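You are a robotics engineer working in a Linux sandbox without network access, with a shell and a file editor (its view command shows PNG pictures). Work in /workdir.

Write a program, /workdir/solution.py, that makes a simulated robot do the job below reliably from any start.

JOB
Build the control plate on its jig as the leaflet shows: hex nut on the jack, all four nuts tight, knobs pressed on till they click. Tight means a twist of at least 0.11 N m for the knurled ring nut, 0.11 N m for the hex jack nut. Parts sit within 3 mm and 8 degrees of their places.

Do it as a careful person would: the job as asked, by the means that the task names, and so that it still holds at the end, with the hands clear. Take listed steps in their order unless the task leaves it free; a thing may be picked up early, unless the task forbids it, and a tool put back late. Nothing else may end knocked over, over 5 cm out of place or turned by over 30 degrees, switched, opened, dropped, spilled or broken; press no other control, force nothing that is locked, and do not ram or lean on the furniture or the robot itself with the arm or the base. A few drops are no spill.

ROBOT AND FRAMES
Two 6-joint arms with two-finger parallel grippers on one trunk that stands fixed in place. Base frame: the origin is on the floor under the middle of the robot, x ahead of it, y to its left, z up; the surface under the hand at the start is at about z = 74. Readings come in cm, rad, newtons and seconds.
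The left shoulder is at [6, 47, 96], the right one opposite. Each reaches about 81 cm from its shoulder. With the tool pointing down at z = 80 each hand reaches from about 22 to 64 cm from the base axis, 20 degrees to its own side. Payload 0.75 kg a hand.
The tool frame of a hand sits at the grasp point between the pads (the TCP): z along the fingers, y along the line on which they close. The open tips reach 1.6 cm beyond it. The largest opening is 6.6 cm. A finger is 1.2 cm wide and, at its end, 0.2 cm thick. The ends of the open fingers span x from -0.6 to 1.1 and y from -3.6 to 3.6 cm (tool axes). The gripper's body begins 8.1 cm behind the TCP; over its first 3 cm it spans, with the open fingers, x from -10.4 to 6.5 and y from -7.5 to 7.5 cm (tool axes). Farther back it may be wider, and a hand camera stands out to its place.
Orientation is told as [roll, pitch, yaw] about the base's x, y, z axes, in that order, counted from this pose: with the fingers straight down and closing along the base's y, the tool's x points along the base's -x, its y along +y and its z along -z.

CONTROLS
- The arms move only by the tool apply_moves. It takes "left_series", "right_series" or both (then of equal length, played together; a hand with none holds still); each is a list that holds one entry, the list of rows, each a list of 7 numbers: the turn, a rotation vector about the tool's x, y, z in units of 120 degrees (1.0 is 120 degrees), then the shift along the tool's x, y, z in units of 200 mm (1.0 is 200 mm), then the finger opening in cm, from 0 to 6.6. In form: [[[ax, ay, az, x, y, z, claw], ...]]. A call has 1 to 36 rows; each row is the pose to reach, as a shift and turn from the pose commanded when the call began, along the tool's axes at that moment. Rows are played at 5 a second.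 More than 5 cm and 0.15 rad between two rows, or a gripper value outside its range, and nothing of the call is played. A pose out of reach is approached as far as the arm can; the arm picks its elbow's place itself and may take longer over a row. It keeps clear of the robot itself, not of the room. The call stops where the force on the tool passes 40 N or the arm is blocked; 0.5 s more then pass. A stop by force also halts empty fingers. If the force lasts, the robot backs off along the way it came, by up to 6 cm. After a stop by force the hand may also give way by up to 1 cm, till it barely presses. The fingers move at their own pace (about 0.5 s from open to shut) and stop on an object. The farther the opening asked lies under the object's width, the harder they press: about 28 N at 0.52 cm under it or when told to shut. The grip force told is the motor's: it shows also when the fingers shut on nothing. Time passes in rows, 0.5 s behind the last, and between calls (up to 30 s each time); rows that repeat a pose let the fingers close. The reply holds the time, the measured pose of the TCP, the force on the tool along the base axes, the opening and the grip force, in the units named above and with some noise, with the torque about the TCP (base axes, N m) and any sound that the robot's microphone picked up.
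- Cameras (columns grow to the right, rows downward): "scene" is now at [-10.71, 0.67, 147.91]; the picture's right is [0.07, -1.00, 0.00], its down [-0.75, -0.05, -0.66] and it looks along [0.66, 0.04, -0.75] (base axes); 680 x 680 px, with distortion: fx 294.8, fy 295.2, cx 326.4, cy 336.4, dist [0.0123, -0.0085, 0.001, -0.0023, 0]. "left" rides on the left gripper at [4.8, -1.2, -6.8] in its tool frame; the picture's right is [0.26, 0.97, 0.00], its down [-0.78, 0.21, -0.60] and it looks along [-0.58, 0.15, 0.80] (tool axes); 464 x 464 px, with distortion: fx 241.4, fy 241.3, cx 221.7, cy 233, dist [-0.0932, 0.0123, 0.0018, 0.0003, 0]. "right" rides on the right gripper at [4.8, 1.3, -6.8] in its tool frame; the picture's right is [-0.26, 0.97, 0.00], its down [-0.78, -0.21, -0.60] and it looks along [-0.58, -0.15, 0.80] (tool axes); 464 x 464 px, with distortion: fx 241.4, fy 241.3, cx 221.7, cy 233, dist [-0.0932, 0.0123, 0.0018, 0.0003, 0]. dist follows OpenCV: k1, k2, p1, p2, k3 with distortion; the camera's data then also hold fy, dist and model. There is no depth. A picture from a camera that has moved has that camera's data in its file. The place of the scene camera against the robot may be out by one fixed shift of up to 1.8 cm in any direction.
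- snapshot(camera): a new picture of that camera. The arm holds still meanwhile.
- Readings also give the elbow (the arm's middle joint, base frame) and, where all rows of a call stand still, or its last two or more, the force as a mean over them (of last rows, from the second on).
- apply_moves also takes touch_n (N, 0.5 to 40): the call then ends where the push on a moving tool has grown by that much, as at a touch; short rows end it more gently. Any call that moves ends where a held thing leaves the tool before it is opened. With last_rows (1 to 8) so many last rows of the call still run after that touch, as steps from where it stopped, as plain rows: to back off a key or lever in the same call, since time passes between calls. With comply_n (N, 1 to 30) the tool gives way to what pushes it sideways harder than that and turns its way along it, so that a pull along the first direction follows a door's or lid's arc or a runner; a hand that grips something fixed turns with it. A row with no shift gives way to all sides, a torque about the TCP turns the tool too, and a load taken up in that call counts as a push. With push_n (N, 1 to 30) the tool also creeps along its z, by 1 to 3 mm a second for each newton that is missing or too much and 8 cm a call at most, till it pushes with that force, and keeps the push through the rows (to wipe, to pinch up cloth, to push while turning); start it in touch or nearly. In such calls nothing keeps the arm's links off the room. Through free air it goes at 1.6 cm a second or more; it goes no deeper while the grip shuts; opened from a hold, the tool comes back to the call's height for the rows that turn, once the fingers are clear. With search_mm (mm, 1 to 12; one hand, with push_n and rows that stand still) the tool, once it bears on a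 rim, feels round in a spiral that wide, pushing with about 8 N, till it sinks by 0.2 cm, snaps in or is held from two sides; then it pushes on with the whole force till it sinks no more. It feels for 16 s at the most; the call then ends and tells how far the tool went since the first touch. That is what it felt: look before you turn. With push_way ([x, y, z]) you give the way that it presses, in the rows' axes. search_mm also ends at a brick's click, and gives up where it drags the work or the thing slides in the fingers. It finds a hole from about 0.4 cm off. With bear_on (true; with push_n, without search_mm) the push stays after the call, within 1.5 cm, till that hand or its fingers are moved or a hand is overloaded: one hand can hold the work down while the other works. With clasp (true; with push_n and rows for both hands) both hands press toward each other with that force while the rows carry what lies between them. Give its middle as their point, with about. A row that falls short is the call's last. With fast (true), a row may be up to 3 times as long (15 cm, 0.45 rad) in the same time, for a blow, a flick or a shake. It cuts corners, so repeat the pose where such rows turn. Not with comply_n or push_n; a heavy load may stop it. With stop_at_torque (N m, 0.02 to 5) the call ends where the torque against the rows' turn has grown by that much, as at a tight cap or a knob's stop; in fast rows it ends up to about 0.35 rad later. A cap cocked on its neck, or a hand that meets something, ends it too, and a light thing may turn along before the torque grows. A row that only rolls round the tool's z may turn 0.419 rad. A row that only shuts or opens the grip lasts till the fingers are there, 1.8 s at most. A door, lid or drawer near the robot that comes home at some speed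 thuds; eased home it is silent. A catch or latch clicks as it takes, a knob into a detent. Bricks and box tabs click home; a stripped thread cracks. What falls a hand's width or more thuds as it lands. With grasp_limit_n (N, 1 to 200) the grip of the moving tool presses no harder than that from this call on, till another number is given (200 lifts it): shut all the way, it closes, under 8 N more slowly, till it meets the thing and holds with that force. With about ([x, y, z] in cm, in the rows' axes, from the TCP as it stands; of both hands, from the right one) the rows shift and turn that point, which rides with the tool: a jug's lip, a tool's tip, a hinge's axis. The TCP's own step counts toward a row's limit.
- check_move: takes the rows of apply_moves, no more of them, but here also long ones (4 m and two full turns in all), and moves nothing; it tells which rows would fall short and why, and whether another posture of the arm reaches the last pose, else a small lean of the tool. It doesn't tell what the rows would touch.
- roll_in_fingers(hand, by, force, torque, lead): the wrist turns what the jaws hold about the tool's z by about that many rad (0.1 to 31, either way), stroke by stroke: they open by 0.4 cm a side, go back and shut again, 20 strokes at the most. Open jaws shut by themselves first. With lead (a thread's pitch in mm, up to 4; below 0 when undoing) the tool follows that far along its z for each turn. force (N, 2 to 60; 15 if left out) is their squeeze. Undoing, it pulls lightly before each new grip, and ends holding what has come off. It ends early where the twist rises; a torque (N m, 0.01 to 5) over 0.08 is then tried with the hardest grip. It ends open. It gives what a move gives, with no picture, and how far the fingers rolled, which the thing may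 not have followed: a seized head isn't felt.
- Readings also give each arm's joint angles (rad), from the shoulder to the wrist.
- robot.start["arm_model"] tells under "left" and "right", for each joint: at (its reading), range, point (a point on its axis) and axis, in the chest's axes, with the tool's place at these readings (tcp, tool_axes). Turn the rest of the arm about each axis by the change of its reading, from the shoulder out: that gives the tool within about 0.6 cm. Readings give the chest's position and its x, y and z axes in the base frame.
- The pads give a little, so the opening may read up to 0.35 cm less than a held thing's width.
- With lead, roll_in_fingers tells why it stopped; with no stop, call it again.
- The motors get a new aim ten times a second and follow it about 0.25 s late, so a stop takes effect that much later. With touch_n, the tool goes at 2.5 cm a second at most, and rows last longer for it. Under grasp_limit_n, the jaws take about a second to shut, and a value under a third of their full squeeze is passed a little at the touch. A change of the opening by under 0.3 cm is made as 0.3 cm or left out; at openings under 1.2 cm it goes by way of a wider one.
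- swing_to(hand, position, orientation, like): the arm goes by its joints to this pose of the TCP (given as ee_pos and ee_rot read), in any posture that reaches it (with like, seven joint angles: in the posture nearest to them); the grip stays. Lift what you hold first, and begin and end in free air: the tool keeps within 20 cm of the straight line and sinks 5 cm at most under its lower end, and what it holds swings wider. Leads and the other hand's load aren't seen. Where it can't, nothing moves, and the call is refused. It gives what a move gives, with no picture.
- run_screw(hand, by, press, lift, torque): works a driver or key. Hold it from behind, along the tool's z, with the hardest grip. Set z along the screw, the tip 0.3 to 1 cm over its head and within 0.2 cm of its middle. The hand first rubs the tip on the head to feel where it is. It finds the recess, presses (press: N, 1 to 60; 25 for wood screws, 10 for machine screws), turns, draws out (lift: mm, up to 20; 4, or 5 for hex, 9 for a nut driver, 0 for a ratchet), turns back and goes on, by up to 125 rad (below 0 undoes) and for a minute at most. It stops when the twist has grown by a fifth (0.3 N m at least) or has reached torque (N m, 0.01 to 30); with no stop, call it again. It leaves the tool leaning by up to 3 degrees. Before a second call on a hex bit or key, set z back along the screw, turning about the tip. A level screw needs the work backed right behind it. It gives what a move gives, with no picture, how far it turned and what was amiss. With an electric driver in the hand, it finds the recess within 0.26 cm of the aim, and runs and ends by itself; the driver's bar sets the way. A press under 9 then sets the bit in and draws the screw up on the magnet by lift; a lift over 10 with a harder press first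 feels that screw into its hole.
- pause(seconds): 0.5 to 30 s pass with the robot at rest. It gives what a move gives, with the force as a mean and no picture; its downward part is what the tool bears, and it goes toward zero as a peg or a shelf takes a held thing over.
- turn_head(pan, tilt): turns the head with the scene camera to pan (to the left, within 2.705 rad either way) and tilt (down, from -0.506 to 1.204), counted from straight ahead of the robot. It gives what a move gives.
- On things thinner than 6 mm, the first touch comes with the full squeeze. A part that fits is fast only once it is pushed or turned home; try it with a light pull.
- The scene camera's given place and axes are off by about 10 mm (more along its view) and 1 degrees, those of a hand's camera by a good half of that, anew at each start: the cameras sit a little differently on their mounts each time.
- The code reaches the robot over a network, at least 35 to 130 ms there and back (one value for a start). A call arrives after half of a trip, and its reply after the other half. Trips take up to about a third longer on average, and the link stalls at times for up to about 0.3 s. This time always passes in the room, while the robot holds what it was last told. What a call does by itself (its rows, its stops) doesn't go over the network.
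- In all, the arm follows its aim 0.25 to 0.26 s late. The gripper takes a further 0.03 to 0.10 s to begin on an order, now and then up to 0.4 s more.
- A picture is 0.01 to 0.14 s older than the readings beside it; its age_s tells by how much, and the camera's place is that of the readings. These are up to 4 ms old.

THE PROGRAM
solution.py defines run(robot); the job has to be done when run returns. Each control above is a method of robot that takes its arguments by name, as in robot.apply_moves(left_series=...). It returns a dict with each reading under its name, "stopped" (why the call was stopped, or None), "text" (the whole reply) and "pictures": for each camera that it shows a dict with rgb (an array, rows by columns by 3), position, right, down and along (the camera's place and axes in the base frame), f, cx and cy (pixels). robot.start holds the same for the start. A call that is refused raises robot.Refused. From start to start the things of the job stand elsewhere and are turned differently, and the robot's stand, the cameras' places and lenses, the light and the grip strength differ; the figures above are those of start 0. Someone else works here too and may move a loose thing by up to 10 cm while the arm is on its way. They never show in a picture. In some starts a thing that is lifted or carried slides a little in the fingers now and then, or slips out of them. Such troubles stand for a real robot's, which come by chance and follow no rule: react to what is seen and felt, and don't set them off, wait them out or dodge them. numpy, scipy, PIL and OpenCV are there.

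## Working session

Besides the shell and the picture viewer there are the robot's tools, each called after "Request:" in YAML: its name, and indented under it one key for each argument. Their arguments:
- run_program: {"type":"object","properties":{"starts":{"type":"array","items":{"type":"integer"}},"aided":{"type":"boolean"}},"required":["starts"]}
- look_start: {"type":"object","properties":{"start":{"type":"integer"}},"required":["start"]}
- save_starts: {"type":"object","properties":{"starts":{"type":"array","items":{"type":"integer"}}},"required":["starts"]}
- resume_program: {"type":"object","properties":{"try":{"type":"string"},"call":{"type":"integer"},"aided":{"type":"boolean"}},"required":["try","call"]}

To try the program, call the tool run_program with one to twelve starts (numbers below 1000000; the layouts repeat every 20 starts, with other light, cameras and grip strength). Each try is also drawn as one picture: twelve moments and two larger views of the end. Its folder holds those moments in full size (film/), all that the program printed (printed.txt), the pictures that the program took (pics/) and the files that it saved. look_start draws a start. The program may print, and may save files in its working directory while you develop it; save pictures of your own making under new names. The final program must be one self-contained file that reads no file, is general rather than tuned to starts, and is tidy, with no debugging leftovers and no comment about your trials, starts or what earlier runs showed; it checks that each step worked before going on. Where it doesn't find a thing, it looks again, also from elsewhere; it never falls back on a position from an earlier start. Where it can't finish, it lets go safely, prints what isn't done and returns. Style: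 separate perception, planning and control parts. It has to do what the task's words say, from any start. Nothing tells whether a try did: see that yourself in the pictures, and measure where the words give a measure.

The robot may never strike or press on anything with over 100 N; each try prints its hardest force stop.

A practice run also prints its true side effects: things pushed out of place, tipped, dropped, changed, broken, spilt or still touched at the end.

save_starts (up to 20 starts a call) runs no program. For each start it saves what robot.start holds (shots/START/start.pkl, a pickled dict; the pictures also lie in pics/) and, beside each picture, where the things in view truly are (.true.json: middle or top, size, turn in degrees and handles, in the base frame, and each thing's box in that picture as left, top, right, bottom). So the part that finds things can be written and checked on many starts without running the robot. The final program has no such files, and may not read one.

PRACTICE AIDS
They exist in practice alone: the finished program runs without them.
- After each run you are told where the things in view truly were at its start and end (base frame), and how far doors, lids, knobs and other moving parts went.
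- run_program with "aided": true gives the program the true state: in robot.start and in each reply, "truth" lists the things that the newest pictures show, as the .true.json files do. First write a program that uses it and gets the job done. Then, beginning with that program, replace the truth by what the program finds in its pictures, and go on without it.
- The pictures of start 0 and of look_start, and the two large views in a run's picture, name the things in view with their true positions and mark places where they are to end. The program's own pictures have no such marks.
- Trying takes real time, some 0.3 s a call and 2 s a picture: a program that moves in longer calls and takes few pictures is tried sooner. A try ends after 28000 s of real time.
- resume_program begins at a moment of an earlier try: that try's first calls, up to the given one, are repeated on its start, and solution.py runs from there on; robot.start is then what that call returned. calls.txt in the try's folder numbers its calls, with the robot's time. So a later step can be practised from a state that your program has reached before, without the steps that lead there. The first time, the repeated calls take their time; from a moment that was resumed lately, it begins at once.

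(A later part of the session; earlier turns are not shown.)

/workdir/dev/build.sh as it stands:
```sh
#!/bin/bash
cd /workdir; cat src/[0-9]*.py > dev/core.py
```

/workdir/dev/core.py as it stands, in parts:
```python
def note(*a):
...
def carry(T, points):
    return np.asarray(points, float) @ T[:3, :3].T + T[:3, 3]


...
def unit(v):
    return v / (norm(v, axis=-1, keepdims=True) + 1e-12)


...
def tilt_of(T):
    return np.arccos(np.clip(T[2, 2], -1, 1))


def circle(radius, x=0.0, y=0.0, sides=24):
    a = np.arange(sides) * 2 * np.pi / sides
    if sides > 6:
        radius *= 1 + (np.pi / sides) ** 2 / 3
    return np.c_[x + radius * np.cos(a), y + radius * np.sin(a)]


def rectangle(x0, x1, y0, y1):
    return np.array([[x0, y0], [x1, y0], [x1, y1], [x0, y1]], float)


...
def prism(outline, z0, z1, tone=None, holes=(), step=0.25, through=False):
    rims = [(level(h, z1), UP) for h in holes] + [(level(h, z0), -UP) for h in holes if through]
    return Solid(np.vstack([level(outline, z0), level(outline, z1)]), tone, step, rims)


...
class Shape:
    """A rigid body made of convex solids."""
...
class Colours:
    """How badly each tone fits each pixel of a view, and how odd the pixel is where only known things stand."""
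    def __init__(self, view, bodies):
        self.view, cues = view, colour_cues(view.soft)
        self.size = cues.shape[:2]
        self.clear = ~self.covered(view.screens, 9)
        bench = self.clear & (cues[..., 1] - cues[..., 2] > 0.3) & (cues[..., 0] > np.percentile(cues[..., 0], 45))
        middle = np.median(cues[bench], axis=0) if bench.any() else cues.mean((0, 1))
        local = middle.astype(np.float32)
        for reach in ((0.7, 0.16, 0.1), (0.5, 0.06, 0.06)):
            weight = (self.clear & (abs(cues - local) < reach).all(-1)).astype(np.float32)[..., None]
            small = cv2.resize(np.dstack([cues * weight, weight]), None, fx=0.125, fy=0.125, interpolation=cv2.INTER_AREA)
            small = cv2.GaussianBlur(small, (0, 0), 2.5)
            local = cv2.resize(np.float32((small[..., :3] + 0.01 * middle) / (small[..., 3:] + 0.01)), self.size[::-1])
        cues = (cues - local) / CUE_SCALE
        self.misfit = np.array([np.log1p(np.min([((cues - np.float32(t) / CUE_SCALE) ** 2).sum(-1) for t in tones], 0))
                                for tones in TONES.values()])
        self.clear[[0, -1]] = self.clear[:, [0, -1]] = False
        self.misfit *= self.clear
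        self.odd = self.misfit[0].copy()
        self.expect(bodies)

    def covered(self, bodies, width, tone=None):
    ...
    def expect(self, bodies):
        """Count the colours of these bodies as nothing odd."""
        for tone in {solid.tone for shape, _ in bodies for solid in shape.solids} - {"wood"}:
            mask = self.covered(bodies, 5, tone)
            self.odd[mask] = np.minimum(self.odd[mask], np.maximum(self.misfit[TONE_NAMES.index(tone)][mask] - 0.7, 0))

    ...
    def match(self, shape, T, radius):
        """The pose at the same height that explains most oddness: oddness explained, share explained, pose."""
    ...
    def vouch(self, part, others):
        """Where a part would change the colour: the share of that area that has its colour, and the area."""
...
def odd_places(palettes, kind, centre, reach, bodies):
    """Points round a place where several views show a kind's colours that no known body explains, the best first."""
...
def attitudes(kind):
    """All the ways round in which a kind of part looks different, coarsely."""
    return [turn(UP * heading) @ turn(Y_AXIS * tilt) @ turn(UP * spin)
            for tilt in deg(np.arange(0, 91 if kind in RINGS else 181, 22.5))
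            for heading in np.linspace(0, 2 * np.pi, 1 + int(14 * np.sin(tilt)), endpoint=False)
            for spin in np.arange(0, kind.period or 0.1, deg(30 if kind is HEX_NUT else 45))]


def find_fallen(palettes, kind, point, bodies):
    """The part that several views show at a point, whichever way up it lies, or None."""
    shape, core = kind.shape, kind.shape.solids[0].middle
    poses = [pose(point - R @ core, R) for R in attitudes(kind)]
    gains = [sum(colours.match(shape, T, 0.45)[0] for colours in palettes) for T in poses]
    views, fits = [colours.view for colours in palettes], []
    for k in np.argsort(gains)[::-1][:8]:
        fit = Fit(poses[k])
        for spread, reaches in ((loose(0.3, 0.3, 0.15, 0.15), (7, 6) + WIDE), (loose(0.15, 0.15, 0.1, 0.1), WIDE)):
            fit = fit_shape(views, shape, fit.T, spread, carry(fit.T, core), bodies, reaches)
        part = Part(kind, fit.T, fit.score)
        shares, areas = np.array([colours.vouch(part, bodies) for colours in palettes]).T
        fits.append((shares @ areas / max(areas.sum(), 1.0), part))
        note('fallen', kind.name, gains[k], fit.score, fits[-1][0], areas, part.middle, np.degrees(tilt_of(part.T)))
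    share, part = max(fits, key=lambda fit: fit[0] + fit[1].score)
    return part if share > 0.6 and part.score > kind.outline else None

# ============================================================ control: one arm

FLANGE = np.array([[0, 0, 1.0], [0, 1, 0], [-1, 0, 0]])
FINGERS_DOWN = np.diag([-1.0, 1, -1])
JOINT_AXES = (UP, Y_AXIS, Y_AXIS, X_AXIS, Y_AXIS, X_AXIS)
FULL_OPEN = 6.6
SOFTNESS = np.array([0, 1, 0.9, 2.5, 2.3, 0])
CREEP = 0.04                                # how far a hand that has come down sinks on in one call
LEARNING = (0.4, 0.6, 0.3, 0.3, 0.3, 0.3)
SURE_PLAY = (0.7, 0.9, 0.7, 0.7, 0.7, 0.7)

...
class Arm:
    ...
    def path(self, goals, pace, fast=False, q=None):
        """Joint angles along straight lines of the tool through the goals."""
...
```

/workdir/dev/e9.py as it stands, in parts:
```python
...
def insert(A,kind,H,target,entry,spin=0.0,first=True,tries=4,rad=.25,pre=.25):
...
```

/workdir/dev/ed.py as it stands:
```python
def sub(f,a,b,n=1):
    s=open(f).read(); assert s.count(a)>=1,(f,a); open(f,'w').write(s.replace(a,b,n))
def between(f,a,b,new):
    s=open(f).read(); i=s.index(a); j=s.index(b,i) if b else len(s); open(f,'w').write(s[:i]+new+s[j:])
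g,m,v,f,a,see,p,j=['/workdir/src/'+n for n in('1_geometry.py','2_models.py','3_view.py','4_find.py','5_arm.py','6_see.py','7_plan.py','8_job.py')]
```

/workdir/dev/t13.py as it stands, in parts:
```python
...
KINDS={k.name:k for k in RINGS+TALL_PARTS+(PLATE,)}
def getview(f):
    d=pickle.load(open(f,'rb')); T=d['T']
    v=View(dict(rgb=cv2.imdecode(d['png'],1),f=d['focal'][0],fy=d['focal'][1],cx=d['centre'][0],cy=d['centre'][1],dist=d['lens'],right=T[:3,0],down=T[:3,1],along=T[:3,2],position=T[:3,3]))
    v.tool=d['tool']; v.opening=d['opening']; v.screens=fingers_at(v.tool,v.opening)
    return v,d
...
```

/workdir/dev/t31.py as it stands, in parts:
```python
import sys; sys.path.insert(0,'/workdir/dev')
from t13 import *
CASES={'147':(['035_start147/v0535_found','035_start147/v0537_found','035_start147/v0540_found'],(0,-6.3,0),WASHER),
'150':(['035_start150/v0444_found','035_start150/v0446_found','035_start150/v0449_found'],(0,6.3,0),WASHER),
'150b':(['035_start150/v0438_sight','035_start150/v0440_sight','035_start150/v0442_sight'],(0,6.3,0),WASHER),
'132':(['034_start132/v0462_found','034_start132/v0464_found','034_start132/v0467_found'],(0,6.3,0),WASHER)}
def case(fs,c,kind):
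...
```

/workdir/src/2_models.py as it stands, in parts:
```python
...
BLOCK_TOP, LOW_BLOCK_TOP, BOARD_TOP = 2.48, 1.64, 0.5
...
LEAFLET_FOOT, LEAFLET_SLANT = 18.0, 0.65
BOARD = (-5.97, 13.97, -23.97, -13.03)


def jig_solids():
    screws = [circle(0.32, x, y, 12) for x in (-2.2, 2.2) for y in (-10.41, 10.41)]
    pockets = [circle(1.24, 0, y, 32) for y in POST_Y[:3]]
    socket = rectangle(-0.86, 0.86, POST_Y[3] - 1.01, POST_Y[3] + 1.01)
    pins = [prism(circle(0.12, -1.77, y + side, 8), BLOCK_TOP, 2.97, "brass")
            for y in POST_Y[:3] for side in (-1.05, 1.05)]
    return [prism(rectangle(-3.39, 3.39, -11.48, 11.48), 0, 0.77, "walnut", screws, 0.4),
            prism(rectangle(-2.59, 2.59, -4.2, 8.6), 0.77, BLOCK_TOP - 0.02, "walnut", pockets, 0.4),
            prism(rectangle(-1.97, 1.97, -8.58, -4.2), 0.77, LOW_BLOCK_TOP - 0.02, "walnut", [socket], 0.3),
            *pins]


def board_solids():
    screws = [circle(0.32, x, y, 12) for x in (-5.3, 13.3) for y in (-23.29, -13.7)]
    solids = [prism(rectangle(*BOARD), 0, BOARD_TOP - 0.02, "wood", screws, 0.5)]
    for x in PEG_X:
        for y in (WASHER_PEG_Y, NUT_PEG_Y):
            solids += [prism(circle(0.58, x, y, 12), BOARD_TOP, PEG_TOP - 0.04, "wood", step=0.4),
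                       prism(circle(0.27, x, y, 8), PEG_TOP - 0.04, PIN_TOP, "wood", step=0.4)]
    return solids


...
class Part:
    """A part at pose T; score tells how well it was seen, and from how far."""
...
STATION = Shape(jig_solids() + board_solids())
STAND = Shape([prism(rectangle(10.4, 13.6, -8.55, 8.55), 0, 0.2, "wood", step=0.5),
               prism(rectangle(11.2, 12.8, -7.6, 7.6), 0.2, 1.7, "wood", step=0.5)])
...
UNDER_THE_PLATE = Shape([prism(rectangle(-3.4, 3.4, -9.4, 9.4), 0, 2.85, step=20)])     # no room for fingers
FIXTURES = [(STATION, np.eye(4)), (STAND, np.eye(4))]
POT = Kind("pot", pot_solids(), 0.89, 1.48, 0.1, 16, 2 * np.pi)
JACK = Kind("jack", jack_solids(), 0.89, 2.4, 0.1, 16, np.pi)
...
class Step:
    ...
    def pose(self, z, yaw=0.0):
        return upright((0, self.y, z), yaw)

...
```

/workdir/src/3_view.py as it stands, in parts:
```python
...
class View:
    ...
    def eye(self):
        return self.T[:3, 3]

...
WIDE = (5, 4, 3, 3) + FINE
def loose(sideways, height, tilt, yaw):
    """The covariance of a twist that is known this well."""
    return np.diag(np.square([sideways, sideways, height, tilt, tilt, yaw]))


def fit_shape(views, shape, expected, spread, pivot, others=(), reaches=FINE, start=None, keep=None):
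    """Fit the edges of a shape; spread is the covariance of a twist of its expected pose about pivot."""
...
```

View /tmp/m.png

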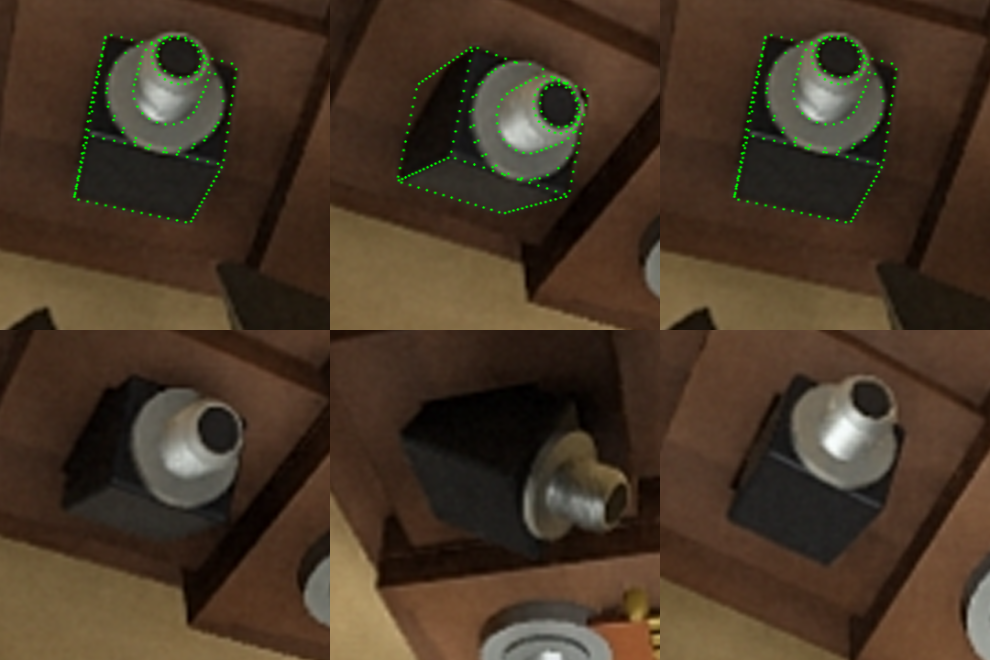

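```bash
cd /workdir; cat > /tmp/e3.py <<'EOF'
import sys; sys.path.insert(0,'/workdir/dev')
from ed import *
between(f,'def find_fallen',None,'''def find_fallen(palettes, kind, point, bodies):
    """The part that several views show at a point, whichever way up it lies, or None."""
    shape, core, views = kind.shape, kind.shape.solids[0].middle, [colours.view for colours in palettes]

    def placed(R):
        matches = [colours.match(shape, pose(point - R @ core, R), 0.8) for colours in palettes]
        sights = [unit(carry(T, core) - view.eye) for view, (_, _, T) in zip(views, matches)]
        across = [np.eye(3) - np.outer(sight, sight) for sight in sights]
        middle = np.linalg.solve(sum(across) + 0.05 * np.eye(3),
                                 sum(A @ view.eye for A, view in zip(across, views)) + 0.05 * point)
        return sum(gain for gain, _, _ in matches), Part(kind, pose(middle - R @ core, R))

    def fitted(part, doubt, reaches):
        fit = fit_shape(views, shape, part.T, loose(doubt, doubt, 0.15, 0.15), carry(part.T, core), bodies, reaches)
        part = Part(kind, fit.T, fit.score)
        shares, areas = np.array([colours.vouch(part, bodies) for colours in palettes]).T
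        return fit.score + shares @ areas / max(areas.sum(), 1.0), part

    def best(count, rated):
        return [part for _, part in sorted(rated, key=lambda pair: -pair[0])[:count]]

    parts = best(40, map(placed, attitudes(kind)))
    parts = best(8, (fitted(part, 0.3, (8, 6, 5, 4, 3, 2)) for part in parts))
    rating, part = max((fitted(part, 0.15, WIDE) for part in parts), key=lambda pair: pair[0])
    note('fallen', kind.name, rating - part.score, part.score, part.middle, np.degrees(tilt_of(part.T)))
    return part if rating - part.score > 0.6 and part.score > kind.outline else None
''')
sub(m,'''def jig_solids():
    screws = [circle(0.32, x, y, 12) for x in (-2.2, 2.2) for y in (-10.41, 10.41)]
''','''JIG_SCREWS = [circle(0.32, x, y, 12) for x in (-2.2, 2.2) for y in (-10.41, 10.41)]
BOARD_SCREWS = [circle(0.32, x, y, 12) for x in (-5.3, 13.3) for y in (-23.29, -13.7)]


def jig_solids():
''')
sub(m,'BOARD = (-5.97, 13.97, -23.97, -13.03)\n\n\nJIG','BOARD = (-5.97, 13.97, -23.97, -13.03)\nJIG')
sub(m,'"walnut", screws, 0.4)','"walnut", JIG_SCREWS, 0.4)')
sub(m,'''    screws = [circle(0.32, x, y, 12) for x in (-5.3, 13.3) for y in (-23.29, -13.7)]
    solids = [prism(rectangle(*BOARD), 0, BOARD_TOP - 0.02, "wood", screws, 0.5)]''','''    solids = [prism(rectangle(*BOARD), 0, BOARD_TOP - 0.02, "wood", BOARD_SCREWS, 0.5)]''')
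sub(m,'FIXTURES = [(STATION, np.eye(4)), (STAND, np.eye(4))]','''SCREW_HEADS = Shape([prism(head, z - 0.05, z, "steel")
                     for heads, z in ((JIG_SCREWS, 0.77), (BOARD_SCREWS, BOARD_TOP - 0.02)) for head in heads])
FIXTURES = [(STATION, np.eye(4)), (STAND, np.eye(4))]''')
sub(f,'        self.expect(bodies)\n','        self.expect([*bodies, (SCREW_HEADS, np.eye(4))])\n')
EOF
python3 /tmp/e3.py; bash dev/build.sh; python3 dev/t31.py; python3 - <<'EOF'
import sys; sys.path.insert(0,'/workdir/dev')
from t31 import *
r=[case(['035_start155/v0194_sight','035_start155/v0196_sight','035_start155/v0198_sight'],(0,-6.3,0),JACK)]
r+=[case(['035_start155/v0234_sight','035_start155/v0236_sight','035_start155/v0238_seen'],(0,-6.3,0),JACK)]
r+=[case(['035_start155/v0234_sight','035_start155/v0236_sight','035_start155/v0249_found'],(0,-6.3,0),JACK)]
r+=[case(['035_start155/v0217_sight','035_start155/v0219_sight','035_start155/v0219_sight'],(0,-6.3,0),JACK)]
cv2.imwrite('/tmp/m.png',np.vstack(r))
EOF
```

```text
== 147
[0] odd washer [ 3.3  -7.2   1.32] 0.797
[0] odd washer [  5.7  -15.3    1.38] 0.374
[0] odd washer [11.1   2.7   0.75] 0.246
t 0.4886302000000001
[0] fallen washer 0.988 0.640 [ 3.74  -7.206  0.612] 37.540
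t 2.9966490130000003 [ 3.74011229 -7.20643236  0.6122966 ]
== 150
[0] odd washer [0.6  6.   3.83] 0.285
t 0.43851693400000036
[0] fallen washer 0.818 0.654 [0.611 5.912 4.044] 105.606
t 3.828834514 [0.61055596 5.91164651 4.04375903]
== 150b
[0] odd washer [0.6  5.7  3.48] 0.293
t 0.557117601999999
[0] fallen washer 0.904 0.727 [0.598 5.909 4.082] 73.330
t 4.570844257 [0.59826481 5.90918951 4.08164024]
== 132
[0] odd washer [-4.2  6.   0.9] 0.521
[0] odd washer [-9.6  6.3  1.3] 0.172
t 0.5601698460000009
[0] fallen washer 0.945 0.651 [-4.317  6.087  0.904] 88.880
t 4.148355985 [-4.31715243  6.08741252  0.90427804]
[0] odd jack [ 0.3  -6.    2.17] 0.980
[0] odd jack [-1.5  -6.6   2.92] 0.602
[0] odd jack [ 9.9 -2.1  1.3] 0.532
t 0.590710583
[0] fallen jack 0.987 0.706 [-0.525 -6.352  2.385] 54.320
t 6.862972579 [-0.52519069 -6.35182977  2.38520282]
[0] odd jack [ 0.   -6.    2.52] 0.958
[0] odd jack [ 9.9 -7.2  1.3] 0.676
[0] odd jack [ 9.9 -5.1  1.3] 0.494
t 0.505414322
[0] fallen jack 0.977 0.672 [-0.53  -6.286  2.373] 55.651
t 7.679869721999999 [-0.5304149  -6.28564028  2.37291119]
[0] odd jack [ 0.   -6.    2.52] 0.973
[0] odd jack [ 9.9 -0.3  1.3] 0.546
[0] odd jack [ 9.9 -7.2  1.3] 0.546
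t 0.652266409000001
[0] fallen jack 0.978 0.670 [-0.526 -6.285  2.372] 55.761
t 8.882668816 [-0.52638267 -6.28526731  2.37198049]
[0] odd jack [ 0.   -6.    2.52] 0.968
[0] odd jack [10.2 -8.4  1.3] 0.755
[0] odd jack [ 9.9 -6.3  1.3] 0.569
t 0.6467001830000001
[0] fallen jack 0.953 0.691 [-0.527 -6.337  2.365] 57.336
t 6.744740518 [-0.52708558 -6.33718095  2.36497845]
```

View /tmp/m.png

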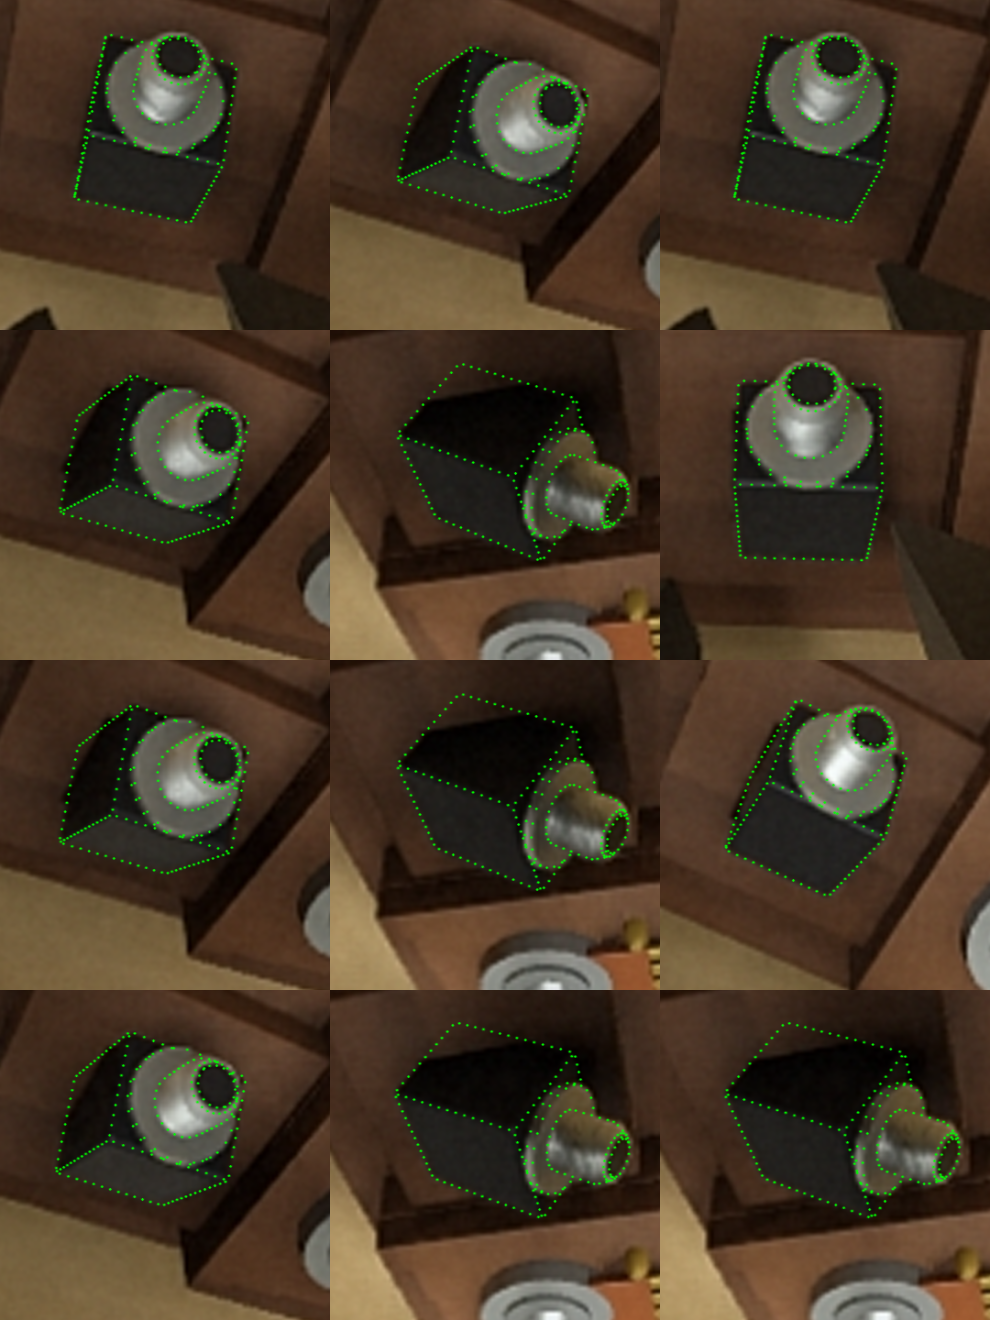

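```bash
cd /workdir; cat > dev/t32.py <<'EOF'
import sys; sys.path.insert(0,'/workdir/dev')
from t31 import *
from multiprocessing import Pool
cv2.setNumThreads(1)
import io,contextlib
def job(a):
    k,kn=a; fs,c,_=CASES[k]; kind=KINDS[kn]
    vs=[getview(f'/workdir/runs/{f}.pkl') for f in fs]; d=vs[-1][1]; vs=[v for v,_ in vs]
    bodies=FIXTURES+[(KINDS[k].shape,T) for k,T in d['bodies']+d['loose']]
    o=io.StringIO()
    with contextlib.redirect_stdout(o):
        P=[Colours(v,bodies) for v in vs]
        for p in odd_places(P,kind,np.array(c,float),12,bodies):
            t=time.process_time(); r=find_fallen(P,kind,p,bodies); print('   ','ACCEPT' if r else 'no',round(time.process_time()-t,1))
    return f'== {k} {kn}\n'+o.getvalue()
if __name__=='__main__':
    with Pool(8) as P:
        for r in P.imap(job,[(k,kn) for k in ('147','150','132') for kn in ('pot','jack','knob','ring nut','hex nut','washer')]): print(r,end='')
EOF
nproc; OMP_NUM_THREADS=1 OPENBLAS_NUM_THREADS=1 python3 dev/t32.py | sed -e 's/  */ /g'
```

```text
2
== 147 pot
== 147 jack
[0] odd jack [ 5.7 -15.3 1.38] 0.228
[0] odd jack [11.1 -0.3 0.75] 0.163
[0] odd jack [11.1 -2.4 0.75] 0.155
[0] fallen jack 0.144 0.293 [ 6.325 -15.658 -0.583] 172.951
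 no 4.8
[0] fallen jack 0.315 0.553 [12.068 -0.539 0.242] 113.010
 no 6.3
[0] fallen jack 0.286 0.551 [12.055 -3.431 0.293] 112.564
 no 6.2
== 147 knob
== 147 ring nut
[0] odd ring nut [ 5.7 -15.3 1.38] 0.228
[0] odd ring nut [11.1 -0.3 0.75] 0.163
[0] odd ring nut [11.1 -2.4 0.75] 0.155
[0] fallen ring nut 0.561 0.409 [ 6.319 -15.882 0.802] 59.325
 no 2.5
[0] fallen ring nut 0.659 0.757 [11.352 -0.225 -0.042] 109.872
 ACCEPT 3.1
[0] fallen ring nut 0.736 0.690 [11.47 -1.897 0.113] 56.252
 ACCEPT 4.1
== 147 hex nut
== 147 washer
[0] odd washer [ 3.3 -7.2 1.32] 0.797
[0] odd washer [ 5.7 -15.3 1.38] 0.374
[0] odd washer [11.1 2.7 0.75] 0.246
[0] fallen washer 0.988 0.640 [ 3.74 -7.206 0.612] 37.540
 ACCEPT 3.9
[0] fallen washer 0.309 0.372 [ 6.127 -15.83 1.326] 68.440
 no 2.5
[0] fallen washer 0.546 0.382 [10.999 3.074 0.935] 80.273
 no 3.9
== 150 pot
[0] odd pot [12. 7.8 0.4] 0.377
[0] fallen pot 0.196 0.724 [12.459 6.81 0.017] 84.712
 no 8.0
== 150 jack
== 150 knob
[0] odd knob [12. 7.8 0.4] 0.383
[0] fallen knob 0.620 0.454 [12.275 7.606 -0.699] 60.582
 ACCEPT 2.7
== 150 ring nut
== 150 hex nut
[0] odd hex nut [12. 7.8 0.4] 0.377
[0] fallen hex nut 0.885 0.575 [12.538 7.459 0.075] 48.258
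 ACCEPT 2.4
== 150 washer
[0] odd washer [0.6 6. 3.83] 0.285
[0] fallen washer 0.818 0.654 [0.611 5.912 4.044] 105.606
 ACCEPT 3.5
== 132 pot
== 132 jack
== 132 knob
== 132 ring nut
== 132 hex nut
== 132 washer
[0] odd washer [-4.2 6. 0.9] 0.521
[0] odd washer [-9.6 6.3 1.3] 0.172
[0] fallen washer 0.945 0.651 [-4.317 6.087 0.904] 88.880
 ACCEPT 3.9
[0] fallen washer 0.452 0.504 [-10.581 6.423 0.081] 40.187
 no 2.3
```

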